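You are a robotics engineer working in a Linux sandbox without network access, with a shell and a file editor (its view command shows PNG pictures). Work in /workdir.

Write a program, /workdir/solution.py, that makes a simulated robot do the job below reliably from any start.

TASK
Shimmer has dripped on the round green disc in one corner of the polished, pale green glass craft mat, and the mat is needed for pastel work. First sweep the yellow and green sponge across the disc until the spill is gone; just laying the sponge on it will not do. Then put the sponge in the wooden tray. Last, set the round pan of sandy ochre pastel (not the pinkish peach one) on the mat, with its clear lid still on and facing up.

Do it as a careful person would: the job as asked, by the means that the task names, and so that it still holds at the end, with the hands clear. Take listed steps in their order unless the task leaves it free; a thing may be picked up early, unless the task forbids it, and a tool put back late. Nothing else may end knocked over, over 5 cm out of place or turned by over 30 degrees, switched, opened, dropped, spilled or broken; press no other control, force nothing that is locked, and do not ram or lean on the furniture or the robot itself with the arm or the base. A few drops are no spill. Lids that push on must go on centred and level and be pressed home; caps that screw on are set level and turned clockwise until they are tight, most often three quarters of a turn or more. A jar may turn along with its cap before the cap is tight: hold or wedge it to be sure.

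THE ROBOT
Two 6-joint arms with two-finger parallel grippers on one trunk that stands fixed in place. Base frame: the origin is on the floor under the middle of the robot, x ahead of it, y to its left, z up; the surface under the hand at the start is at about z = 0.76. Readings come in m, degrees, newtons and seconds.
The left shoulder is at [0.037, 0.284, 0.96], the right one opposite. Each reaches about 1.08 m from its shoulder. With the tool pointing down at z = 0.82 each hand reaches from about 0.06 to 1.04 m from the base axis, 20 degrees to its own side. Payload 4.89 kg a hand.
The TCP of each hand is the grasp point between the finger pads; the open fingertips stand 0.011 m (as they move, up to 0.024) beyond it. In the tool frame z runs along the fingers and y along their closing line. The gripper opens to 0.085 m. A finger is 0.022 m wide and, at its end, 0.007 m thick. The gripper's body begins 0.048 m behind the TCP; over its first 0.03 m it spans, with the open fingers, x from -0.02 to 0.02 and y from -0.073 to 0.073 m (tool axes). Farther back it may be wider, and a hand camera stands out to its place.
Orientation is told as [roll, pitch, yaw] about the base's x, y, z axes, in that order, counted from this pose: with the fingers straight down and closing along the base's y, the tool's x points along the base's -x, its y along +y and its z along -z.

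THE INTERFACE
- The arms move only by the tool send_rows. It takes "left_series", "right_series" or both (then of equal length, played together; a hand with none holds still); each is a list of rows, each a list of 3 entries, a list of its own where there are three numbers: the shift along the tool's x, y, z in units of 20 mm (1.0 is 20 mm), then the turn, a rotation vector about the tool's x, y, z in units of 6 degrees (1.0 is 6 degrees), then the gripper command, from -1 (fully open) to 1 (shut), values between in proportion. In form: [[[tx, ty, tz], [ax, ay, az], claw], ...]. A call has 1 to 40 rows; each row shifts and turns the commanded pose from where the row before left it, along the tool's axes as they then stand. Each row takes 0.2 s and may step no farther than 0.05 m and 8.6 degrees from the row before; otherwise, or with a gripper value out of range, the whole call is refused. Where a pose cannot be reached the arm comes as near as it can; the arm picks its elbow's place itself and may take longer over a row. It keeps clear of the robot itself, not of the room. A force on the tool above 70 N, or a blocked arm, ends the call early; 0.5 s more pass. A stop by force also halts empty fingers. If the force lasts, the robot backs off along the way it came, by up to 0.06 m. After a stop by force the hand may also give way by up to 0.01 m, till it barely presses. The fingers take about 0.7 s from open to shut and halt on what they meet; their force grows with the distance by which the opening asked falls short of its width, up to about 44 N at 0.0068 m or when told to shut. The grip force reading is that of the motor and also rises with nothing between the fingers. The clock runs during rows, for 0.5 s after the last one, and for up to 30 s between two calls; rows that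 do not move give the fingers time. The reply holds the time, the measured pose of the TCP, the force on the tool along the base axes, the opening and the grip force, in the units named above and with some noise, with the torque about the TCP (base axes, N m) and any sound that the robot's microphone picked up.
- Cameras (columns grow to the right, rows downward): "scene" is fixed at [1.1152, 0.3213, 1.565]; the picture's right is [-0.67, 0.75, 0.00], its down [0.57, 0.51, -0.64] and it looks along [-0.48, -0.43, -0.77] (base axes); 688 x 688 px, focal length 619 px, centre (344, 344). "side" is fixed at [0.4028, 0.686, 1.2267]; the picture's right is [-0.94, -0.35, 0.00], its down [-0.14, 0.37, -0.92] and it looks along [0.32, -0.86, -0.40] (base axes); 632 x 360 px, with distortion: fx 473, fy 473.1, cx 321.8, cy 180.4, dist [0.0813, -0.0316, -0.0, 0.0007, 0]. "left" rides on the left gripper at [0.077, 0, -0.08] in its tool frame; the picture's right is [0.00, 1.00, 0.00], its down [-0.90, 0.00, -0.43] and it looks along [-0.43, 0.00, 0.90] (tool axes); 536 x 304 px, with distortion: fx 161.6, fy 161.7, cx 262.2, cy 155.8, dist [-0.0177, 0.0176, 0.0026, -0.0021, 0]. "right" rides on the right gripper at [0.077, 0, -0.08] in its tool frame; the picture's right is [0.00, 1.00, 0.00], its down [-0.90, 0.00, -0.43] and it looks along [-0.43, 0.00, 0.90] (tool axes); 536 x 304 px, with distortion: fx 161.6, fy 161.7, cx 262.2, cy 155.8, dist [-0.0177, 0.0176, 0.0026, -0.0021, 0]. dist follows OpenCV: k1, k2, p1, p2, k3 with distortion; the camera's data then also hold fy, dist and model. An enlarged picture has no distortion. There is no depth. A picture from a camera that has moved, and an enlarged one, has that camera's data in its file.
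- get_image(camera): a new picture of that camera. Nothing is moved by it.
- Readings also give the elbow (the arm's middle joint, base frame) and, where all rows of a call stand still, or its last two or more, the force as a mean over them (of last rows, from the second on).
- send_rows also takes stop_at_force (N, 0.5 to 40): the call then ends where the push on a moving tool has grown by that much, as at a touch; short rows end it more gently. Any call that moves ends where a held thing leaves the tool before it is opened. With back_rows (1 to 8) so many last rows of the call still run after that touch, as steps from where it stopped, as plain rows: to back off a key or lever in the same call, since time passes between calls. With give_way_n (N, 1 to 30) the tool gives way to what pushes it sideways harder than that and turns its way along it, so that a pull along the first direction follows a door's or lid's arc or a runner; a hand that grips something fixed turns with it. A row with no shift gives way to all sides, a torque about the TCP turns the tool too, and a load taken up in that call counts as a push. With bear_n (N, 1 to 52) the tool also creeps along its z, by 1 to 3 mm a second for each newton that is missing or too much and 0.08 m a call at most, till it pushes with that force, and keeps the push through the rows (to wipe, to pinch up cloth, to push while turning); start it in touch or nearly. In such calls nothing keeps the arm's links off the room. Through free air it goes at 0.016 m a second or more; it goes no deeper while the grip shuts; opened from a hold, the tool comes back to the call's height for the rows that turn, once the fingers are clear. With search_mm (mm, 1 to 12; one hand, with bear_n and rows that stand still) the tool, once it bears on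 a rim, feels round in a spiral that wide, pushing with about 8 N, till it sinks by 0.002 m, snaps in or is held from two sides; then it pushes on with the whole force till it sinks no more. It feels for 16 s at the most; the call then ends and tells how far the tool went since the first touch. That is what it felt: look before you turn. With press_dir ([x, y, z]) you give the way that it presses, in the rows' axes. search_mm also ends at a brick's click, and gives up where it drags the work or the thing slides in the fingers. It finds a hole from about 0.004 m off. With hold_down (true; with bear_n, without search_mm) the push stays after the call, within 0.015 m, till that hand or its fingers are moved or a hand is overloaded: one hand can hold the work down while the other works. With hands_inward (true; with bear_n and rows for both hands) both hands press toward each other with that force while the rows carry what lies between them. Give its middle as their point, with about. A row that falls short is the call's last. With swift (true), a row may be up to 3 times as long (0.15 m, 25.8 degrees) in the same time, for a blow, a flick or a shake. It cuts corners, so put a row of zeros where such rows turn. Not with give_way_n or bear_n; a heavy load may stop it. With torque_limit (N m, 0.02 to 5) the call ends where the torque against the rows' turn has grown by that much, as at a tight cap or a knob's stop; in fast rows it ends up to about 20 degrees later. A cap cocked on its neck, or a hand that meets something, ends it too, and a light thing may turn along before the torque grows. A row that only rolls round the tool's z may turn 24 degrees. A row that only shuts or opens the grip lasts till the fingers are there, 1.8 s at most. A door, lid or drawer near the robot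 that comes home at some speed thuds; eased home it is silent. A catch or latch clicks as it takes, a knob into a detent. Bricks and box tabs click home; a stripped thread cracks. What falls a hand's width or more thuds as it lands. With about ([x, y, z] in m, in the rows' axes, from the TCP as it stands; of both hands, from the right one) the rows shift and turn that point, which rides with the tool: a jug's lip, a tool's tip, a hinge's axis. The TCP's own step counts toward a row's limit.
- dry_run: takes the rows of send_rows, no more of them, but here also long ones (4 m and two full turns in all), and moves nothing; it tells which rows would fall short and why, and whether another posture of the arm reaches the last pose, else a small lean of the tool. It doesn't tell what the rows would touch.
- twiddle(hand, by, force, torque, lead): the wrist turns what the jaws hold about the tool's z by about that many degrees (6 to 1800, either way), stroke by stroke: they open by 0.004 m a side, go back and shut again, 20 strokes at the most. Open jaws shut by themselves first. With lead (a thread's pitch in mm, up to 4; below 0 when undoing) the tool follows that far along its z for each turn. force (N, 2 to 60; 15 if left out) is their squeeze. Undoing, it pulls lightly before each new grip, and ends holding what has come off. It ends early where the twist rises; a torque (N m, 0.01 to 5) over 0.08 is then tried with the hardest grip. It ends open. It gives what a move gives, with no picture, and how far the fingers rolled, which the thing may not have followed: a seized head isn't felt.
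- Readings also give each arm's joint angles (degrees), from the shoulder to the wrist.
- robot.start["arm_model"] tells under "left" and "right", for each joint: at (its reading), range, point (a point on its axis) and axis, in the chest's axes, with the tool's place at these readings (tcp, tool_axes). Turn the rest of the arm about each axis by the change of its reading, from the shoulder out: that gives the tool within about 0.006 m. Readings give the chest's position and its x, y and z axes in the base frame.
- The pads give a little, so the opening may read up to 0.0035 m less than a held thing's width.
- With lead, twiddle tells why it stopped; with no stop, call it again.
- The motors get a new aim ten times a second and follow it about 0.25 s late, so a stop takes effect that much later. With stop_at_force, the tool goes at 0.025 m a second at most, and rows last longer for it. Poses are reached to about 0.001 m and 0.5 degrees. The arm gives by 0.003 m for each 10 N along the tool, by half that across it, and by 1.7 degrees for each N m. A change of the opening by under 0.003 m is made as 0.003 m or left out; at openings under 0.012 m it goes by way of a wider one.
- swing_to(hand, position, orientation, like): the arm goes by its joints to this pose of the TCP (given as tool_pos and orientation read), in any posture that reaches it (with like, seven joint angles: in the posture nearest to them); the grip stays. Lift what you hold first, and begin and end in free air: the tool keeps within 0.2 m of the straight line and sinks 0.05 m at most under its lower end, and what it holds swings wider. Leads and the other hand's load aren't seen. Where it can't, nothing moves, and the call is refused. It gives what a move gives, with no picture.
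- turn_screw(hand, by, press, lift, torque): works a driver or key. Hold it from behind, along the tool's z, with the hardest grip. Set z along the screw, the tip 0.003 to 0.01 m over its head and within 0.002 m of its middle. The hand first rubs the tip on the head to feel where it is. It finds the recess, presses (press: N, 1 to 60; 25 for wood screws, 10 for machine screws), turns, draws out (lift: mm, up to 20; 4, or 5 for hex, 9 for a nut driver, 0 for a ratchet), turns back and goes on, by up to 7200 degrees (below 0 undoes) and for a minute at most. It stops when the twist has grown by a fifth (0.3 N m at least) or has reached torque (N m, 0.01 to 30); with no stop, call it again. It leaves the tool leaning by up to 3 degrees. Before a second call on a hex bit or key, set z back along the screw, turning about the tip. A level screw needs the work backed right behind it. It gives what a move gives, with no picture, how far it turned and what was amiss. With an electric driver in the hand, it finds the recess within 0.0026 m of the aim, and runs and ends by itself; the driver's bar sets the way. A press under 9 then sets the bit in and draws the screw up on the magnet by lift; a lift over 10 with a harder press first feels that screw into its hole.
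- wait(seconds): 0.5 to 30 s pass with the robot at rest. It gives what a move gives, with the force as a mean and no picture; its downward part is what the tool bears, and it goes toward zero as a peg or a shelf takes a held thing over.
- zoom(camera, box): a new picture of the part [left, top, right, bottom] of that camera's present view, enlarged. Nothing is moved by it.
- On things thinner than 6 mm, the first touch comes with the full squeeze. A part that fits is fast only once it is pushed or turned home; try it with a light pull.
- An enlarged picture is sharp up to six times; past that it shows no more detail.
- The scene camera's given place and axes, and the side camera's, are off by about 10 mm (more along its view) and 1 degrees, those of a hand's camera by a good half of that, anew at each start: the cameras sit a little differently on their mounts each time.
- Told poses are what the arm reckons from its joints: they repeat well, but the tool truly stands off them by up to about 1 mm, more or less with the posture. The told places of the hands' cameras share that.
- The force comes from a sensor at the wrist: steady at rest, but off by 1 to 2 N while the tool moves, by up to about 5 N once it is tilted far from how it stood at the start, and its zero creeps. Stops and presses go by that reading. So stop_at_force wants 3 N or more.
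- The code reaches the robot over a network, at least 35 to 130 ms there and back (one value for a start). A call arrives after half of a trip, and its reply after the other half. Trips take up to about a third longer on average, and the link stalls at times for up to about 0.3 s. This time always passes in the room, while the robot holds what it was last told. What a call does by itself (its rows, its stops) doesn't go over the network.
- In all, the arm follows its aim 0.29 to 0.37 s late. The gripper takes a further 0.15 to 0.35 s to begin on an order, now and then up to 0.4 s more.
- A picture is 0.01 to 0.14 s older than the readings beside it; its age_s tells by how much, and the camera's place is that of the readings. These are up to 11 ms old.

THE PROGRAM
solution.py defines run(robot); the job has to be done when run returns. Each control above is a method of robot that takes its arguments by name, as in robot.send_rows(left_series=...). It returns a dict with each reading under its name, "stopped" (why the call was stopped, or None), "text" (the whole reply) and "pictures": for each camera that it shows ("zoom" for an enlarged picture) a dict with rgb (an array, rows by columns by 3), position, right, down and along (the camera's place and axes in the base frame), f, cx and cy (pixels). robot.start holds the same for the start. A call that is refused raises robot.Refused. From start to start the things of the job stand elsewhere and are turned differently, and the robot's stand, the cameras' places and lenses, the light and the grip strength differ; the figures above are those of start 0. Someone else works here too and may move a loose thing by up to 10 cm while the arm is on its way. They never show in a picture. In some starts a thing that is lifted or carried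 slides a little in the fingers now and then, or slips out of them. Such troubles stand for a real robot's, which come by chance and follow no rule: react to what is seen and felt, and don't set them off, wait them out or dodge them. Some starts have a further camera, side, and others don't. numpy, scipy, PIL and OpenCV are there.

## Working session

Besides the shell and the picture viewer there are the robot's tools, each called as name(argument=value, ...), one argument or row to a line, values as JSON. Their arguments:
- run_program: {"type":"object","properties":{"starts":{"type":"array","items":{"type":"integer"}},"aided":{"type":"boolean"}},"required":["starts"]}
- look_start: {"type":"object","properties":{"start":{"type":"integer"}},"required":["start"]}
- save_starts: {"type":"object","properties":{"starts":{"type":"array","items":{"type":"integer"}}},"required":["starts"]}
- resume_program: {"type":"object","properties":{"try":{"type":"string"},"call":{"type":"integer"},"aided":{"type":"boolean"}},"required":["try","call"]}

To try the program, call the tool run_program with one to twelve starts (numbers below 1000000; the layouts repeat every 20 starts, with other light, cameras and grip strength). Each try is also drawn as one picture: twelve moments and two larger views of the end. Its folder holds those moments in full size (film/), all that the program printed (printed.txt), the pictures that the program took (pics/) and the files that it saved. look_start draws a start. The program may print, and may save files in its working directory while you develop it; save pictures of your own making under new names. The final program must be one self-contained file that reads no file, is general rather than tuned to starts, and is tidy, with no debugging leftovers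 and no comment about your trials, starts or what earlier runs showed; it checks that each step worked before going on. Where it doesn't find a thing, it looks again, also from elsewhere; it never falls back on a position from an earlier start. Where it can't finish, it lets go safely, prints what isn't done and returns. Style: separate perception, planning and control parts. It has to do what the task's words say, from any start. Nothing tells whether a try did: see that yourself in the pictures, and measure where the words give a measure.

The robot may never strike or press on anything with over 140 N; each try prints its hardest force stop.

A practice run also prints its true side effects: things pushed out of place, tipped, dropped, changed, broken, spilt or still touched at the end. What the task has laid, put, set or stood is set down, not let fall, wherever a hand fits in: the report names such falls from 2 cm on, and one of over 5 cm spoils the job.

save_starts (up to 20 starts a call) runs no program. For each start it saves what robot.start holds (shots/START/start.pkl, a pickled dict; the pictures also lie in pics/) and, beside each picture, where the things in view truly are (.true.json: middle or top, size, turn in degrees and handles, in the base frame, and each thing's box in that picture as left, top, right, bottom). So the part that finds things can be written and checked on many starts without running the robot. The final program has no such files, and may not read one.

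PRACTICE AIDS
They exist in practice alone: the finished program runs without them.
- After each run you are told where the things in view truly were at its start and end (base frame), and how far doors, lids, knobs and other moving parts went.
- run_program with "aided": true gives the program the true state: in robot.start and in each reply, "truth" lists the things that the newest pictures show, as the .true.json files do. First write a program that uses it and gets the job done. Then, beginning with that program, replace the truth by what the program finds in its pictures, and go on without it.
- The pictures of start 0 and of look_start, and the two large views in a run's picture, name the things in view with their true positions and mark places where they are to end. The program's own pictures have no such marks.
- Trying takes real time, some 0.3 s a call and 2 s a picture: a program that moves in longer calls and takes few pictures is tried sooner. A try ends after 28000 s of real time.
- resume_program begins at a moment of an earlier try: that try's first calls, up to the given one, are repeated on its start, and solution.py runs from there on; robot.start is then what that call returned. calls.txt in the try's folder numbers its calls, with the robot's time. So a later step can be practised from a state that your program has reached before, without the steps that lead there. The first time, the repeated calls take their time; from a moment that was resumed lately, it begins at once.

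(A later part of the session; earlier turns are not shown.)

run_program(
  starts=[20,21,22,23,24,25,26,27,28,29],
  aided=true,
)

```text
start 20: the program ran to its end; ended at 39 s after 27 calls; force stops 0; side effects: none; picture: runs/004_start20/film.png
truly, at the start (base frame, m): sponge middle [0.603, 0.069, 0.776]; wooden drying tray top [0.536, -0.431, 0.765], turned -127.0 degrees; ochre pastel pan middle [0.901, 0.227, 0.767], turned -4.0 degrees; glass craft mat middle [0.84, -0.033, 0.762], turned -90.0 degrees; fine red paintbrush middle [0.56, 0.37, 0.762], turned -90.0 degrees; navy card middle [0.74, -0.47, 0.76], turned -4.0 degrees; wooden drying tray middle [0.536, -0.431, 0.771], turned -127.0 degrees; red rubber stamp strip middle [0.827, -0.294, 0.762], turned -99.0 degrees; cloud stencil pack middle [0.822, -0.274, 0.764], turned -81.0 degrees; empty cellophane sleeve middle [0.792, 0.299, 0.76], its own corners [[0.719, 0.324, 0.76], [0.739, 0.242, 0.761], [0.865, 0.273, 0.762], [0.845, 0.356, 0.762]], 100% lying open; ochre pastel lid middle [0.901, 0.227, 0.772], turned -4.0 degrees; blue card offcut middle [0.715, 0.47, 0.76], turned 14.0 degrees; landscape card middle [0.848, -0.088, 0.767], turned -136.0 degrees
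truly, at the end (base frame, m): sponge middle [0.603, 0.069, 0.776]; wooden drying tray top [0.536, -0.431, 0.765], turned -127.0 degrees; ochre pastel pan middle [0.901, 0.227, 0.767], turned -4.0 degrees; glass craft mat middle [0.84, -0.033, 0.762], turned -90.0 degrees; ochre pastel lid middle [0.901, 0.227, 0.772], turned -4.0 degrees; peach pastel lid middle [0.992, 0.233, 0.772], turned 13.0 degrees; peach pastel pan middle [0.992, 0.233, 0.767], turned 13.0 degrees; empty cellophane sleeve middle [0.792, 0.299, 0.76], its own corners [[0.719, 0.324, 0.76], [0.739, 0.242, 0.761], [0.865, 0.273, 0.762], [0.845, 0.356, 0.762]], 100% lying open; blue paintbrush middle [1.073, 0.22, 0.769], turned -90.0 degrees; white brush tray middle [1.095, 0.22, 0.767], turned -90.0 degrees; blank card middle [0.94, 0.425, 0.76], turned -2.0 degrees; yellow paintbrush middle [1.11, 0.22, 0.768], turned -90.0 degrees; wooden drying tray middle [0.536, -0.431, 0.771], turned -127.0 degrees; black ink pad lid middle [1.085, 0.4, 0.774], turned -87.0 degrees; black ink pad middle [1.085, 0.4, 0.768], turned -87.0 degrees; rinsing jar middle [1.135, 0.025, 0.797], turned -90.0 degrees

start 21: the program ran to its end; ended at 36 s after 27 calls; force stops 0; side effects: none; picture: runs/004_start21/film.png
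truly, at the start (base frame, m): sponge middle [0.458, 0.215, 0.776]; wooden drying tray top [0.39, -0.319, 0.765], turned -36.0 degrees; ochre pastel pan middle [0.851, 0.277, 0.767], turned -4.0 degrees; glass craft mat middle [0.79, 0.017, 0.762], turned -90.0 degrees; red rubber stamp strip middle [0.777, -0.244, 0.762], turned -99.0 degrees; cloud stencil pack middle [0.772, -0.224, 0.764], turned -81.0 degrees; navy card middle [0.69, -0.42, 0.76], turned -4.0 degrees; wooden drying tray middle [0.39, -0.319, 0.771], turned -36.0 degrees; landscape card middle [0.798, -0.038, 0.767], turned -136.0 degrees; empty cellophane sleeve middle [0.742, 0.349, 0.76], its own corners [[0.669, 0.374, 0.76], [0.689, 0.292, 0.761], [0.815, 0.323, 0.762], [0.795, 0.406, 0.762]], 100% lying open; fine red paintbrush middle [0.51, 0.42, 0.762], turned -90.0 degrees; small glaze swatch middle [0.933, -0.236, 0.763], turned -62.0 degrees; clear pot lid middle [0.935, -0.233, 0.765], turned 136.0 degrees; clear shimmer pot middle [0.892, -0.058, 0.775], turned -90.0 degrees; ochre pastel lid middle [0.851, 0.277, 0.772], turned -4.0 degrees
truly, at the end (base frame, m): sponge middle [0.458, 0.215, 0.776]; wooden drying tray top [0.39, -0.319, 0.765], turned -36.0 degrees; ochre pastel pan middle [0.851, 0.277, 0.767], turned -4.0 degrees; glass craft mat middle [0.79, 0.017, 0.762], turned -90.0 degrees; ochre pastel lid middle [0.851, 0.277, 0.772], turned -4.0 degrees; peach pastel lid middle [0.942, 0.283, 0.772], turned 13.0 degrees; peach pastel pan middle [0.942, 0.283, 0.767], turned 13.0 degrees; empty cellophane sleeve middle [0.742, 0.349, 0.76], its own corners [[0.669, 0.374, 0.76], [0.689, 0.292, 0.761], [0.815, 0.323, 0.762], [0.795, 0.406, 0.762]], 100% lying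 open; blue paintbrush middle [1.023, 0.27, 0.769], turned -90.0 degrees; white brush tray middle [1.045, 0.27, 0.767], turned -90.0 degrees; blank card middle [0.89, 0.475, 0.76], turned -2.0 degrees; yellow paintbrush middle [1.06, 0.27, 0.768], turned -90.0 degrees; black ink pad lid middle [1.035, 0.45, 0.774], turned -87.0 degrees; black ink pad middle [1.035, 0.45, 0.768], turned -87.0 degrees; wooden drying tray middle [0.39, -0.319, 0.771], turned -36.0 degrees; rinsing jar middle [1.085, 0.075, 0.797], turned -90.0 degrees

start 22: the program ran to its end; ended at 41 s after 27 calls; force stops 0; side effects: none; picture: runs/004_start22/film.png
truly, at the start (base frame, m): sponge middle [0.452, 0.128, 0.776]; wooden drying tray top [0.483, -0.299, 0.765], turned 103.0 degrees; ochre pastel pan middle [0.901, 0.177, 0.767], turned -4.0 degrees; glass craft mat middle [0.84, -0.083, 0.762], turned -90.0 degrees; wooden drying tray middle [0.483, -0.299, 0.771], turned 103.0 degrees; red rubber stamp strip middle [0.827, -0.344, 0.762], turned -99.0 degrees; cloud stencil pack middle [0.822, -0.324, 0.764], turned -81.0 degrees; fine red paintbrush middle [0.56, 0.32, 0.762], turned -90.0 degrees; navy card middle [0.74, -0.52, 0.76], turned -4.0 degrees; landscape card middle [0.848, -0.138, 0.767], turned -136.0 degrees; empty cellophane sleeve middle [0.792, 0.249, 0.76], its own corners [[0.719, 0.274, 0.76], [0.739, 0.192, 0.761], [0.865, 0.223, 0.762], [0.845, 0.306, 0.762]], 100% lying open; blue card offcut middle [0.715, 0.42, 0.76], turned 14.0 degrees; ochre pastel lid middle [0.901, 0.177, 0.772], turned -4.0 degrees; clear shimmer pot middle [0.942, -0.158, 0.775], turned -90.0 degrees
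truly, at the end (base frame, m): sponge middle [0.452, 0.128, 0.776]; wooden drying tray top [0.483, -0.299, 0.765], turned 103.0 degrees; ochre pastel pan middle [0.901, 0.177, 0.767], turned -4.0 degrees; glass craft mat middle [0.84, -0.083, 0.762], turned -90.0 degrees; ochre pastel lid middle [0.901, 0.177, 0.772], turned -4.0 degrees; peach pastel lid middle [0.992, 0.183, 0.772], turned 13.0 degrees; peach pastel pan middle [0.992, 0.183, 0.767], turned 13.0 degrees; empty cellophane sleeve middle [0.792, 0.249, 0.76], its own corners [[0.719, 0.274, 0.76], [0.739, 0.192, 0.761], [0.865, 0.223, 0.762], [0.845, 0.306, 0.762]], 100% lying open; blue paintbrush middle [1.073, 0.17, 0.769], turned -90.0 degrees; white brush tray middle [1.095, 0.17, 0.767], turned -90.0 degrees; blank card middle [0.94, 0.375, 0.76], turned -2.0 degrees; yellow paintbrush middle [1.11, 0.17, 0.768], turned -90.0 degrees; black ink pad lid middle [1.085, 0.35, 0.774], turned -87.0 degrees; black ink pad middle [1.085, 0.35, 0.768], turned -87.0 degrees; wooden drying tray middle [0.483, -0.299, 0.771], turned 103.0 degrees; rinsing jar middle [1.135, -0.025, 0.797], turned -90.0 degrees

start 23: the program ran to its end; ended at 35 s after 27 calls; force stops 0; side effects: none; picture: runs/004_start23/film.png
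truly, at the start (base frame, m): sponge middle [0.356, -0.037, 0.776]; wooden drying tray top [0.383, -0.285, 0.765], turned 162.0 degrees; ochre pastel pan middle [0.851, 0.227, 0.767], turned -4.0 degrees; glass craft mat middle [0.79, -0.033, 0.762], turned -90.0 degrees; wooden drying tray middle [0.383, -0.285, 0.771], turned 162.0 degrees; empty cellophane sleeve middle [0.742, 0.299, 0.76], its own corners [[0.669, 0.324, 0.76], [0.689, 0.242, 0.761], [0.815, 0.273, 0.762], [0.795, 0.356, 0.762]], 100% lying open; ochre pastel lid middle [0.851, 0.227, 0.772], turned -4.0 degrees; red rubber stamp strip middle [0.777, -0.294, 0.762], turned -99.0 degrees; cloud stencil pack middle [0.772, -0.274, 0.764], turned -81.0 degrees; fine red paintbrush middle [0.51, 0.37, 0.762], turned -90.0 degrees; navy card middle [0.69, -0.47, 0.76], turned -4.0 degrees; blue card offcut middle [0.665, 0.47, 0.76], turned 14.0 degrees; peach pastel lid middle [0.942, 0.233, 0.772], turned 13.0 degrees; peach pastel pan middle [0.942, 0.233, 0.767], turned 13.0 degrees; landscape card middle [0.798, -0.088, 0.767], turned -136.0 degrees
truly, at the end (base frame, m): sponge middle [0.356, -0.037, 0.776]; wooden drying tray top [0.383, -0.285, 0.765], turned 162.0 degrees; ochre pastel pan middle [0.851, 0.227, 0.767], turned -4.0 degrees; glass craft mat middle [0.79, -0.033, 0.762], turned -90.0 degrees; ochre pastel lid middle [0.851, 0.227, 0.772], turned -4.0 degrees; peach pastel lid middle [0.942, 0.233, 0.772], turned 13.0 degrees; peach pastel pan middle [0.942, 0.233, 0.767], turned 13.0 degrees; empty cellophane sleeve middle [0.742, 0.299, 0.76], its own corners [[0.669, 0.324, 0.76], [0.689, 0.242, 0.761], [0.815, 0.273, 0.762], [0.795, 0.356, 0.762]], 100% lying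 open; blue paintbrush middle [1.023, 0.22, 0.769], turned -90.0 degrees; white brush tray middle [1.045, 0.22, 0.767], turned -90.0 degrees; blank card middle [0.89, 0.425, 0.76], turned -2.0 degrees; yellow paintbrush middle [1.06, 0.22, 0.768], turned -90.0 degrees; black ink pad lid middle [1.035, 0.4, 0.774], turned -87.0 degrees; black ink pad middle [1.035, 0.4, 0.768], turned -87.0 degrees; wooden drying tray middle [0.383, -0.285, 0.771], turned 162.0 degrees; rinsing jar middle [1.085, 0.025, 0.797], turned -90.0 degrees

start 24: the program ran to its end; ended at 37 s after 27 calls; force stops 0; side effects: none; picture: runs/004_start24/film.png
truly, at the start (base frame, m): sponge middle [0.3, -0.07, 0.776]; wooden drying tray top [0.461, -0.033, 0.765], turned -79.0 degrees; ochre pastel pan middle [0.801, 0.177, 0.767], turned -4.0 degrees; glass craft mat middle [0.74, -0.083, 0.762], turned -90.0 degrees; red rubber stamp strip middle [0.727, -0.344, 0.762], turned -99.0 degrees; cloud stencil pack middle [0.722, -0.324, 0.764], turned -81.0 degrees; empty cellophane sleeve middle [0.692, 0.249, 0.76], its own corners [[0.619, 0.274, 0.76], [0.639, 0.192, 0.761], [0.765, 0.223, 0.762], [0.745, 0.306, 0.762]], 100% lying open; ochre pastel lid middle [0.801, 0.177, 0.772], turned -4.0 degrees; navy card middle [0.64, -0.52, 0.76], turned -4.0 degrees; blue card offcut middle [0.615, 0.42, 0.76], turned 14.0 degrees; fine red paintbrush middle [0.46, 0.32, 0.762], turned -90.0 degrees; landscape card middle [0.748, -0.138, 0.767], turned -136.0 degrees; small glaze swatch middle [0.883, -0.336, 0.763], turned -62.0 degrees; clear pot lid middle [0.885, -0.333, 0.765], turned 136.0 degrees; peach pastel lid middle [0.892, 0.183, 0.772], turned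 13.0 degrees; peach pastel pan middle [0.892, 0.183, 0.767], turned 13.0 degrees
truly, at the end (base frame, m): sponge middle [0.3, -0.07, 0.776]; wooden drying tray top [0.461, -0.033, 0.765], turned -79.0 degrees; ochre pastel pan middle [0.801, 0.177, 0.767], turned -4.0 degrees; glass craft mat middle [0.74, -0.083, 0.762], turned -90.0 degrees; ochre pastel lid middle [0.801, 0.177, 0.772], turned -4.0 degrees; peach pastel lid middle [0.892, 0.183, 0.772], turned 13.0 degrees; peach pastel pan middle [0.892, 0.183, 0.767], turned 13.0 degrees; empty cellophane sleeve middle [0.692, 0.249, 0.76], its own corners [[0.619, 0.274, 0.76], [0.639, 0.192, 0.761], [0.765, 0.223, 0.762], [0.745, 0.306, 0.762]], 100% lying open; blue paintbrush middle [0.973, 0.17, 0.769], turned -90.0 degrees; white brush tray middle [0.995, 0.17, 0.767], turned -90.0 degrees; blank card middle [0.84, 0.375, 0.76], turned -2.0 degrees; yellow paintbrush middle [1.01, 0.17, 0.768], turned -90.0 degrees; black ink pad lid middle [0.985, 0.35, 0.774], turned -87.0 degrees; black ink pad middle [0.985, 0.35, 0.768], turned -87.0 degrees; rinsing jar middle [1.035, -0.025, 0.797], turned -90.0 degrees; blue card offcut middle [0.615, 0.42, 0.76], turned 14.0 degrees
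truly, parts that move: punch lever turns from 0 (shut) to 16 (open) degrees: -0 at the start, -0 to -0 on the way, -0 at the end

start 25: the program ran to its end; ended at 34 s after 27 calls; force stops 0; side effects: none; picture: runs/004_start25/film.png
truly, at the start (base frame, m): sponge middle [0.37, -0.038, 0.776]; wooden drying tray top [0.359, -0.206, 0.765], turned 18.0 degrees; ochre pastel pan middle [0.801, 0.177, 0.767], turned -4.0 degrees; glass craft mat middle [0.74, -0.083, 0.762], turned -90.0 degrees; empty cellophane sleeve middle [0.692, 0.249, 0.76], its own corners [[0.619, 0.274, 0.76], [0.639, 0.192, 0.761], [0.765, 0.224, 0.762], [0.745, 0.306, 0.762]], 100% lying open; ochre pastel lid middle [0.801, 0.177, 0.772], turned -4.0 degrees; red rubber stamp strip middle [0.727, -0.344, 0.762], turned -99.0 degrees; cloud stencil pack middle [0.722, -0.324, 0.764], turned -81.0 degrees; wooden drying tray middle [0.359, -0.206, 0.771], turned 18.0 degrees; fine red paintbrush middle [0.46, 0.32, 0.762], turned -90.0 degrees; peach pastel lid middle [0.892, 0.183, 0.772], turned 13.0 degrees; navy card middle [0.64, -0.52, 0.76], turned -4.0 degrees; peach pastel pan middle [0.892, 0.183, 0.767], turned 13.0 degrees; landscape card middle [0.748, -0.138, 0.767], turned -136.0 degrees; blue card offcut middle [0.615, 0.42, 0.76], turned 14.0 degrees; blank card middle [0.84, 0.375, 0.76], turned -2.0 degrees
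truly, at the end (base frame, m): sponge middle [0.37, -0.038, 0.776]; wooden drying tray top [0.359, -0.206, 0.765], turned 18.0 degrees; ochre pastel pan middle [0.801, 0.177, 0.767], turned -4.0 degrees; glass craft mat middle [0.74, -0.083, 0.762], turned -90.0 degrees; ochre pastel lid middle [0.801, 0.177, 0.772], turned -4.0 degrees; peach pastel lid middle [0.892, 0.183, 0.772], turned 13.0 degrees; peach pastel pan middle [0.892, 0.183, 0.767], turned 13.0 degrees; empty cellophane sleeve middle [0.692, 0.249, 0.76], its own corners [[0.619, 0.274, 0.76], [0.639, 0.192, 0.761], [0.765, 0.224, 0.762], [0.745, 0.306, 0.762]], 100% lying open; blue paintbrush middle [0.973, 0.17, 0.769], turned -90.0 degrees; white brush tray middle [0.995, 0.17, 0.767], turned -90.0 degrees; blank card middle [0.84, 0.375, 0.76], turned -2.0 degrees; yellow paintbrush middle [1.01, 0.17, 0.768], turned -90.0 degrees; black ink pad lid middle [0.985, 0.35, 0.774], turned -87.0 degrees; black ink pad middle [0.985, 0.35, 0.768], turned -87.0 degrees; rinsing jar middle [1.035, -0.025, 0.797], turned -90.0 degrees; blue card offcut middle [0.615, 0.42, 0.76], turned 14.0 degrees
truly, parts that move: punch lever turns from 0 (shut) to 16 (open) degrees: -0 at the start, -0 to -0 on the way, -0 at the end

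start 26: the program ran to its end; ended at 35 s after 27 calls; force stops 0; side effects: none; picture: runs/004_start26/film.png
truly, at the start (base frame, m): sponge middle [0.612, -0.056, 0.776]; wooden drying tray top [0.453, -0.213, 0.765], turned -177.0 degrees; ochre pastel pan middle [0.901, 0.177, 0.767], turned -4.0 degrees; glass craft mat middle [0.84, -0.083, 0.762], turned -90.0 degrees; wooden drying tray middle [0.453, -0.213, 0.771], turned -177.0 degrees; fine red paintbrush middle [0.56, 0.32, 0.762], turned -90.0 degrees; red rubber stamp strip middle [0.827, -0.344, 0.762], turned -99.0 degrees; navy card middle [0.74, -0.52, 0.76], turned -4.0 degrees; cloud stencil pack middle [0.822, -0.324, 0.764], turned -81.0 degrees; empty cellophane sleeve middle [0.792, 0.249, 0.76], its own corners [[0.719, 0.274, 0.76], [0.739, 0.192, 0.761], [0.865, 0.223, 0.762], [0.845, 0.306, 0.762]], 100% lying open; landscape card middle [0.848, -0.138, 0.767], turned -136.0 degrees; blue card offcut middle [0.715, 0.42, 0.76], turned 14.0 degrees
truly, at the end (base frame, m): sponge middle [0.612, -0.056, 0.776]; wooden drying tray top [0.453, -0.213, 0.765], turned -177.0 degrees; ochre pastel pan middle [0.901, 0.177, 0.767], turned -4.0 degrees; glass craft mat middle [0.84, -0.083, 0.762], turned -90.0 degrees; ochre pastel lid middle [0.901, 0.177, 0.772], turned -4.0 degrees; peach pastel lid middle [0.992, 0.183, 0.772], turned 13.0 degrees; peach pastel pan middle [0.992, 0.183, 0.767], turned 13.0 degrees; empty cellophane sleeve middle [0.792, 0.249, 0.76], its own corners [[0.719, 0.274, 0.76], [0.739, 0.192, 0.761], [0.865, 0.223, 0.762], [0.845, 0.306, 0.762]], 100% lying open; blue paintbrush middle [1.073, 0.17, 0.769], turned -90.0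 degrees; white brush tray middle [1.095, 0.17, 0.767], turned -90.0 degrees; blank card middle [0.94, 0.375, 0.76], turned -2.0 degrees; yellow paintbrush middle [1.11, 0.17, 0.768], turned -90.0 degrees; black ink pad lid middle [1.085, 0.35, 0.774], turned -87.0 degrees; black ink pad middle [1.085, 0.35, 0.768], turned -87.0 degrees; blue card offcut middle [0.715, 0.42, 0.76], turned 14.0 degrees; rinsing jar middle [1.135, -0.025, 0.797], turned -90.0 degrees

start 27: the program ran to its end; ended at 31 s after 27 calls; force stops 0; side effects: none; picture: runs/004_start27/film.png
truly, at the start (base frame, m): sponge middle [0.458, 0.172, 0.776]; wooden drying tray top [0.414, -0.182, 0.765], turned -159.0 degrees; ochre pastel pan middle [0.851, 0.227, 0.767], turned -4.0 degrees; glass craft mat middle [0.79, -0.033, 0.762], turned -90.0 degrees; fine red paintbrush middle [0.51, 0.37, 0.762], turned -90.0 degrees; empty cellophane sleeve middle [0.742, 0.299, 0.76], its own corners [[0.669, 0.324, 0.76], [0.689, 0.242, 0.761], [0.815, 0.273, 0.762], [0.795, 0.356, 0.762]], 100% lying open; blue card offcut middle [0.665, 0.47, 0.76], turned 14.0 degrees; wooden drying tray middle [0.414, -0.182, 0.771], turned -159.0 degrees; ochre pastel lid middle [0.851, 0.227, 0.772], turned -4.0 degrees; red rubber stamp strip middle [0.777, -0.294, 0.762], turned -99.0 degrees; cloud stencil pack middle [0.772, -0.274, 0.764], turned -81.0 degrees; landscape card middle [0.798, -0.088, 0.767], turned -136.0 degrees; blank card middle [0.89, 0.425, 0.76], turned -2.0 degrees; yellow card offcut middle [0.69, 0.61, 0.76], turned 0.0 degrees; peach pastel lid middle [0.942, 0.233, 0.772], turned 13.0 degrees; peach pastel pan middle [0.942, 0.233, 0.767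], turned 13.0 degrees
truly, at the end (base frame, m): sponge middle [0.458, 0.172, 0.776]; wooden drying tray top [0.414, -0.182, 0.765], turned -159.0 degrees; ochre pastel pan middle [0.851, 0.227, 0.767], turned -4.0 degrees; glass craft mat middle [0.79, -0.033, 0.762], turned -90.0 degrees; ochre pastel lid middle [0.851, 0.227, 0.772], turned -4.0 degrees; peach pastel lid middle [0.942, 0.233, 0.772], turned 13.0 degrees; peach pastel pan middle [0.942, 0.233, 0.767], turned 13.0 degrees; empty cellophane sleeve middle [0.742, 0.299, 0.76], its own corners [[0.669, 0.324, 0.76], [0.689, 0.242, 0.761], [0.815, 0.273, 0.762], [0.795, 0.356, 0.762]], 100% lying open; blue paintbrush middle [1.023, 0.22, 0.769], turned -90.0 degrees; white brush tray middle [1.045, 0.22, 0.767], turned -90.0 degrees; blank card middle [0.89, 0.425, 0.76], turned -2.0 degrees; yellow paintbrush middle [1.06, 0.22, 0.768], turned -90.0 degrees; black ink pad lid middle [1.035, 0.4, 0.774], turned -87.0 degrees; black ink pad middle [1.035, 0.4, 0.768], turned -87.0 degrees; rinsing jar middle [1.085, 0.025, 0.797], turned -90.0 degrees; blue card offcut middle [0.665, 0.47, 0.76], turned 14.0 degrees

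start 28: the program ran to its end; ended at 35 s after 27 calls; force stops 0; side effects: none; picture: runs/004_start28/film.png
truly, at the start (base frame, m): sponge middle [0.413, 0.25, 0.776]; wooden drying tray top [0.398, 0.05, 0.765], turned 120.0 degrees; ochre pastel pan middle [0.851, 0.277, 0.767], turned -4.0 degrees; glass craft mat middle [0.79, 0.017, 0.762], turned -90.0 degrees; empty cellophane sleeve middle [0.742, 0.349, 0.76], its own corners [[0.669, 0.374, 0.76], [0.689, 0.292, 0.761], [0.815, 0.323, 0.762], [0.795, 0.406, 0.762]], 100% lying open; fine red paintbrush middle [0.51, 0.42, 0.762], turned -90.0 degrees; blue card offcut middle [0.665, 0.52, 0.76], turned 14.0 degrees; ochre pastel lid middle [0.851, 0.277, 0.772], turned -4.0 degrees; blank card middle [0.89, 0.475, 0.76], turned -2.0 degrees; yellow card offcut middle [0.69, 0.66, 0.76], turned 0.0 degrees; wooden drying tray middle [0.398, 0.05, 0.771], turned 120.0 degrees; peach pastel lid middle [0.942, 0.283, 0.772], turned 13.0 degrees; peach pastel pan middle [0.942, 0.283, 0.767], turned 13.0 degrees; landscape card middle [0.798, -0.038, 0.767], turned -136.0 degrees; cloud stencil pack middle [0.772, -0.224, 0.764], turned -81.0 degrees; red rubber stamp strip middle [0.777, -0.244, 0.762], turned -99.0 degrees
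truly, at the end (base frame, m): sponge middle [0.413, 0.25, 0.776]; wooden drying tray top [0.398, 0.05, 0.765], turned 120.0 degrees; ochre pastel pan middle [0.851, 0.277, 0.767], turned -4.0 degrees; glass craft mat middle [0.79, 0.017, 0.762], turned -90.0 degrees; ochre pastel lid middle [0.851, 0.277, 0.772], turned -4.0 degrees; peach pastel lid middle [0.942, 0.283, 0.772], turned 13.0 degrees; peach pastel pan middle [0.942, 0.283, 0.767], turned 13.0 degrees; empty cellophane sleeve middle [0.742, 0.349, 0.76], its own corners [[0.669, 0.374, 0.76], [0.689, 0.292, 0.761], [0.815, 0.323, 0.762], [0.795, 0.406, 0.762]], 100% lying open; blue paintbrush middle [1.023, 0.27, 0.769], turned -90.0 degrees; white brush tray middle [1.045, 0.27, 0.767], turned -90.0 degrees; blank card middle [0.89, 0.475, 0.76], turned -2.0 degrees; yellow paintbrush middle [1.06, 0.27, 0.768], turned -90.0 degrees; black ink pad lid middle [1.035, 0.45, 0.774], turned -87.0 degrees; black ink pad middle [1.035, 0.45, 0.768], turned -87.0 degrees; rinsing jar middle [1.085, 0.075, 0.797], turned -90.0 degrees; blue card offcut middle [0.665, 0.52, 0.76], turned 14.0 degrees

start 29: the program ran to its end; ended at 36 s after 27 calls; force stops 0; side effects: none; picture: runs/004_start29/film.png
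truly, at the start (base frame, m): sponge middle [0.541, 0.087, 0.776]; wooden drying tray top [0.51, -0.362, 0.765], turned -14.0 degrees; ochre pastel pan middle [0.851, 0.227, 0.767], turned -4.0 degrees; glass craft mat middle [0.79, -0.033, 0.762], turned -90.0 degrees; empty cellophane sleeve middle [0.742, 0.299, 0.76], its own corners [[0.669, 0.324, 0.76], [0.689, 0.242, 0.761], [0.815, 0.273, 0.762], [0.795, 0.356, 0.762]], 100% lying open; ochre pastel lid middle [0.851, 0.227, 0.772], turned -4.0 degrees; blue card offcut middle [0.665, 0.47, 0.76], turned 14.0 degrees; wooden drying tray middle [0.51, -0.362, 0.771], turned -14.0 degrees; peach pastel lid middle [0.942, 0.233, 0.772], turned 13.0 degrees; fine red paintbrush middle [0.51, 0.37, 0.762], turned -90.0 degrees; peach pastel pan middle [0.942, 0.233, 0.767], turned 13.0 degrees; blank card middle [0.89, 0.425, 0.76], turned -2.0 degrees; red rubber stamp strip middle [0.777, -0.294, 0.762], turned -99.0 degrees; cloud stencil pack middle [0.772, -0.274, 0.764], turned -81.0 degrees; navy card middle [0.69, -0.47, 0.76], turned -4.0 degrees; blue paintbrush middle [1.023, 0.22, 0.769], turned -90.0 degrees
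truly, at the end (base frame, m): sponge middle [0.541, 0.087, 0.776]; wooden drying tray top [0.51, -0.362, 0.765], turned -14.0 degrees; ochre pastel pan middle [0.851, 0.227, 0.767], turned -4.0 degrees; glass craft mat middle [0.79, -0.033, 0.762], turned -90.0 degrees; ochre pastel lid middle [0.851, 0.227, 0.772], turned -4.0 degrees; peach pastel lid middle [0.942, 0.233, 0.772], turned 13.0 degrees; peach pastel pan middle [0.942, 0.233, 0.767], turned 13.0 degrees; empty cellophane sleeve middle [0.742, 0.299, 0.76], its own corners [[0.669, 0.324, 0.76], [0.689, 0.242, 0.761], [0.815, 0.273, 0.762], [0.795, 0.356, 0.762]], 100% lying open; blue paintbrush middle [1.023, 0.22, 0.769], turned -90.0 degrees; white brush tray middle [1.045, 0.22, 0.767], turned -90.0 degrees; blank card middle [0.89, 0.425, 0.76], turned -2.0 degrees; yellow paintbrush middle [1.06, 0.22, 0.768], turned -90.0 degrees; black ink pad lid middle [1.035, 0.4, 0.774], turned -87.0 degrees; black ink pad middle [1.035, 0.4, 0.768], turned -87.0 degrees; wooden drying tray middle [0.51, -0.362, 0.771], turned -14.0 degrees; blue card offcut middle [0.665, 0.47, 0.76], turned 14.0 degrees
truly, parts that move: heat tool switch slides from 0 (shut) to 12 (open) mm: 0 at the start, 0 to 0 on the way, 0 at the end
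```

```bash
ls /workdir/runs
```

```text
002_start0
003_start0
004_start20
004_start21
004_start22
004_start23
004_start24
004_start25
004_start26
004_start27
004_start28
004_start29
```

```bash
cd /workdir; cat > dev.py <<'E'
import pickle,glob,json,numpy as np,cv2
def load():
    return {int(f.split('start')[1].split('/')[0]):pickle.load(open(f,'rb')) for f in sorted(glob.glob('runs/*_start*/data.pkl'))}
def proj(c,P):
    d=np.asarray(P,float)-c['position'];w=d@c['along'];x=d@c['right']/w;y=d@c['down']/w
    if 'dist' in c:
        k1,k2,p1,p2,k3=c['dist'];r=x*x+y*y;g=1+r*(k1+r*(k2+r*k3))
        x,y=x*g+2*p1*x*y+p2*(r+2*x*x),y*g+p1*(r+2*y*y)+2*p2*x*y
    return np.stack([c['cx']+c['f']*x,c['cy']+c.get('fy',c['f'])*y],-1)
E
cat > col.py <<'E'
from dev import *
D=load()
def samp(pic,P,r):
    g=np.mgrid[-r:r:9j,-r:r:9j].reshape(2,-1).T;uv=proj(pic,np.array(P)+np.c_[g,0*g[:,0]]).round().astype(int)
    h,w=pic['rgb'].shape[:2]
    if uv.min()<0 or uv[:,0].max()>=w or uv[:,1].max()>=h:return None
    return np.median(pic['rgb'][uv[:,1],uv[:,0]],0)
def f(c): l=np.log(c+1);return np.array([l[0]-l[1],l[2]-l[1],l[1]])
res={}
for s,d in D.items():
    for tag in ('survey','scene','mat','mat_left','sponge_hi','sponge_lo','pan_hi','pan_lo','tray'):
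        pic=d[tag]['pic'];T=d['pan_lo']['truth'];M=np.array(T['glass craft mat']['centre'])
        pts={'table':(M+[-0.26,0.3,0],0.015),'table2':(M+[-0.22,-0.13,0],0.015),'table3':(M+[-0.02,0.22,0],0.015),'mat':(M+[-0.05,0.1,0],0.03),'sponge':(np.r_[T['sponge']['centre'][:2],0.792],0.012),'tray':(T['wooden drying tray']['centre'],0.04),
         'ochre':(M+[0.061,0.26,0.01],0.008),'peach':(M+[0.152,0.266,0.01],0.008),'dust':(M+[0.075,0.338,0],0.008),'yellow':(M+[-0.1,0.643,0],0.015)}
        for k,(P,r) in pts.items():
            c=samp(pic,P,r)
            if c is not None: res.setdefault((k,tag),[]).append(f(c))
for k in sorted(res):
    a=np.array(res[k]);print(k,len(a),'r',np.percentile(a[:,0],[0,50,100]).round(2),'b',np.percentile(a[:,1],[0,50,100]).round(2),'G',np.exp(np.percentile(a[:,2],[0,50,100])).round())
ims=[]
E
python3 col.py | grep -E "survey|scene|'mat_left|pan_hi|sponge', 'sponge|pan_lo|'tray'\)" | grep -vE "table2', '(mat_l|pan)|'table', '(pan|tray)"; python3 - <<'E'
import sys;sys.path.insert(0,'/workdir')
from dev import *
D=load()
rows=[]
for s in (24,28):
    d=D[s];t=['survey','mat','disc0','disc90','tray','sponge_hi','sponge_lo','mat_left','pan_hi']
    ims=[cv2.resize(d[k]['pic']['rgb'],(440,250),interpolation=cv2.INTER_AREA) for k in t]
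    rows+=[np.hstack(ims[i:i+3]) for i in (0,3,6)]
cv2.imwrite('v/a.png',np.vstack(rows)[...,::-1])
E
```

```text
('dust', 'mat_left') 10 r [0.04 0.12 0.19] b [-0.49 -0.42 -0.35] G [ 52.  68. 100.]
('dust', 'pan_hi') 10 r [0.02 0.15 0.24] b [-0.54 -0.43 -0.34] G [46. 62. 98.]
('dust', 'pan_lo') 10 r [0.   0.14 0.2 ] b [-0.52 -0.42 -0.28] G [ 45.  64. 102.]
('dust', 'scene') 6 r [-0.2   0.08  0.14] b [-0.43 -0.34 -0.15] G [44. 72. 95.]
('dust', 'survey') 10 r [0.   0.11 0.21] b [-0.64 -0.39  0.  ] G [ 34.  89. 111.]
('dust', 'tray') 1 r [0.12 0.12 0.12] b [-0.23 -0.23 -0.23] G [24. 24. 24.]
('mat', 'mat_left') 10 r [-0.11 -0.08 -0.03] b [-0.13 -0.07 -0.03] G [140. 155. 168.]
('mat', 'scene') 10 r [-0.13 -0.08 -0.05] b [-0.11 -0.07 -0.02] G [138. 163. 185.]
('mat', 'survey') 10 r [-0.12 -0.09  0.  ] b [-0.12 -0.06 -0.02] G [ 53. 161. 173.]
('mat', 'tray') 4 r [-0.12 -0.1  -0.07] b [-0.13 -0.06 -0.04] G [139. 158. 188.]
('ochre', 'mat_left') 10 r [0.06 0.11 0.15] b [-0.28 -0.23 -0.18] G [115. 123. 143.]
('ochre', 'pan_hi') 10 r [0.07 0.1  0.16] b [-0.28 -0.23 -0.19] G [101. 112. 130.]
('ochre', 'pan_lo') 10 r [0.07 0.11 0.16] b [-0.29 -0.23 -0.2 ] G [ 95. 100. 112.]
('ochre', 'scene') 10 r [0.03 0.1  0.14] b [-0.28 -0.25 -0.2 ] G [112. 133. 147.]
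('ochre', 'survey') 10 r [0.   0.04 0.11] b [-0.33 -0.12 -0.06] G [ 17.  60. 137.]
('ochre', 'tray') 1 r [0.09 0.09 0.09] b [-0.26 -0.26 -0.26] G [22. 22. 22.]
('peach', 'mat_left') 10 r [0.18 0.22 0.26] b [-0.28 -0.22 -0.17] G [102. 111. 127.]
('peach', 'pan_hi') 10 r [0.18 0.22 0.27] b [-0.28 -0.22 -0.17] G [ 90. 100. 118.]
('peach', 'pan_lo') 10 r [0.18 0.22 0.28] b [-0.29 -0.22 -0.18] G [ 80.  92. 109.]
('peach', 'scene') 7 r [0.21 0.22 0.27] b [-0.27 -0.25 -0.19] G [ 98. 119. 126.]
('peach', 'survey') 10 r [-0.05 -0.02  0.25] b [-0.3  -0.07  0.08] G [ 19.  44. 126.]
('sponge', 'scene') 10 r [-0.59 -0.51 -0.4 ] b [-0.52 -0.43 -0.31] G [52. 65. 76.]
('sponge', 'sponge_hi') 10 r [-0.69 -0.65 -0.6 ] b [-0.56 -0.48 -0.45] G [55. 60. 68.]
('sponge', 'sponge_lo') 10 r [-0.65 -0.6  -0.54] b [-0.58 -0.46 -0.41] G [48. 63. 87.]
('sponge', 'survey') 10 r [-0.65 -0.58 -0.54] b [-0.53 -0.46 -0.38] G [52. 64. 74.]
('sponge', 'tray') 4 r [-0.52 -0.06  0.03] b [-0.42 -0.14 -0.08] G [25. 31. 67.]
('table', 'scene') 10 r [-0.23 -0.16 -0.12] b [-0.17 -0.12 -0.08] G [39. 53. 69.]
('table', 'survey') 10 r [-0.24 -0.2  -0.16] b [-0.22 -0.11 -0.06] G [39. 47. 53.]
('table2', 'scene') 10 r [-0.25 -0.17 -0.14] b [-0.13 -0.1  -0.04] G [53. 61. 77.]
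('table2', 'survey') 10 r [-0.23 -0.2  -0.16] b [-0.13 -0.06 -0.02] G [60. 72. 88.]
('table2', 'tray') 10 r [-0.23 -0.19 -0.16] b [-0.15 -0.07 -0.02] G [ 52.  65. 124.]
('table3', 'mat_left') 10 r [-0.23 -0.19 -0.12] b [-0.17 -0.11 -0.04] G [39. 45. 52.]
('table3', 'scene') 10 r [-0.24 -0.17 -0.13] b [-0.16 -0.11 -0.05] G [43. 48. 58.]
('table3', 'survey') 10 r [-0.25 -0.19  0.04] b [-0.13 -0.09 -0.04] G [40. 47. 55.]
('table3', 'tray') 1 r [0.08 0.08 0.08] b [-0.23 -0.23 -0.23] G [24. 24. 24.]
('tray', 'scene') 10 r [0.13 0.22 0.24] b [-0.47 -0.42 -0.34] G [ 94. 122. 139.]
('tray', 'survey') 10 r [0.15 0.18 0.23] b [-0.48 -0.41 -0.34] G [102. 115. 140.]
('tray', 'tray') 10 r [0.14 0.17 0.24] b [-0.48 -0.39 -0.29] G [ 95. 112. 150.]
('yellow', 'mat_left') 10 r [0.17 0.2  0.27] b [-0.85 -0.78 -0.75] G [113. 119. 146.]
('yellow', 'scene') 4 r [0.18 0.21 0.21] b [-0.8  -0.76 -0.71] G [106. 114. 121.]
('yellow', 'survey') 10 r [0.15 0.19 0.24] b [-0.87 -0.78 -0.74] G [ 93. 113. 128.]/workdir/col.py:4: RuntimeWarning: invalid value encountered in cast
  g=np.mgrid[-r:r:9j,-r:r:9j].reshape(2,-1).T;uv=proj(pic,np.array(P)+np.c_[g,0*g[:,0]]).round().astype(int)
```

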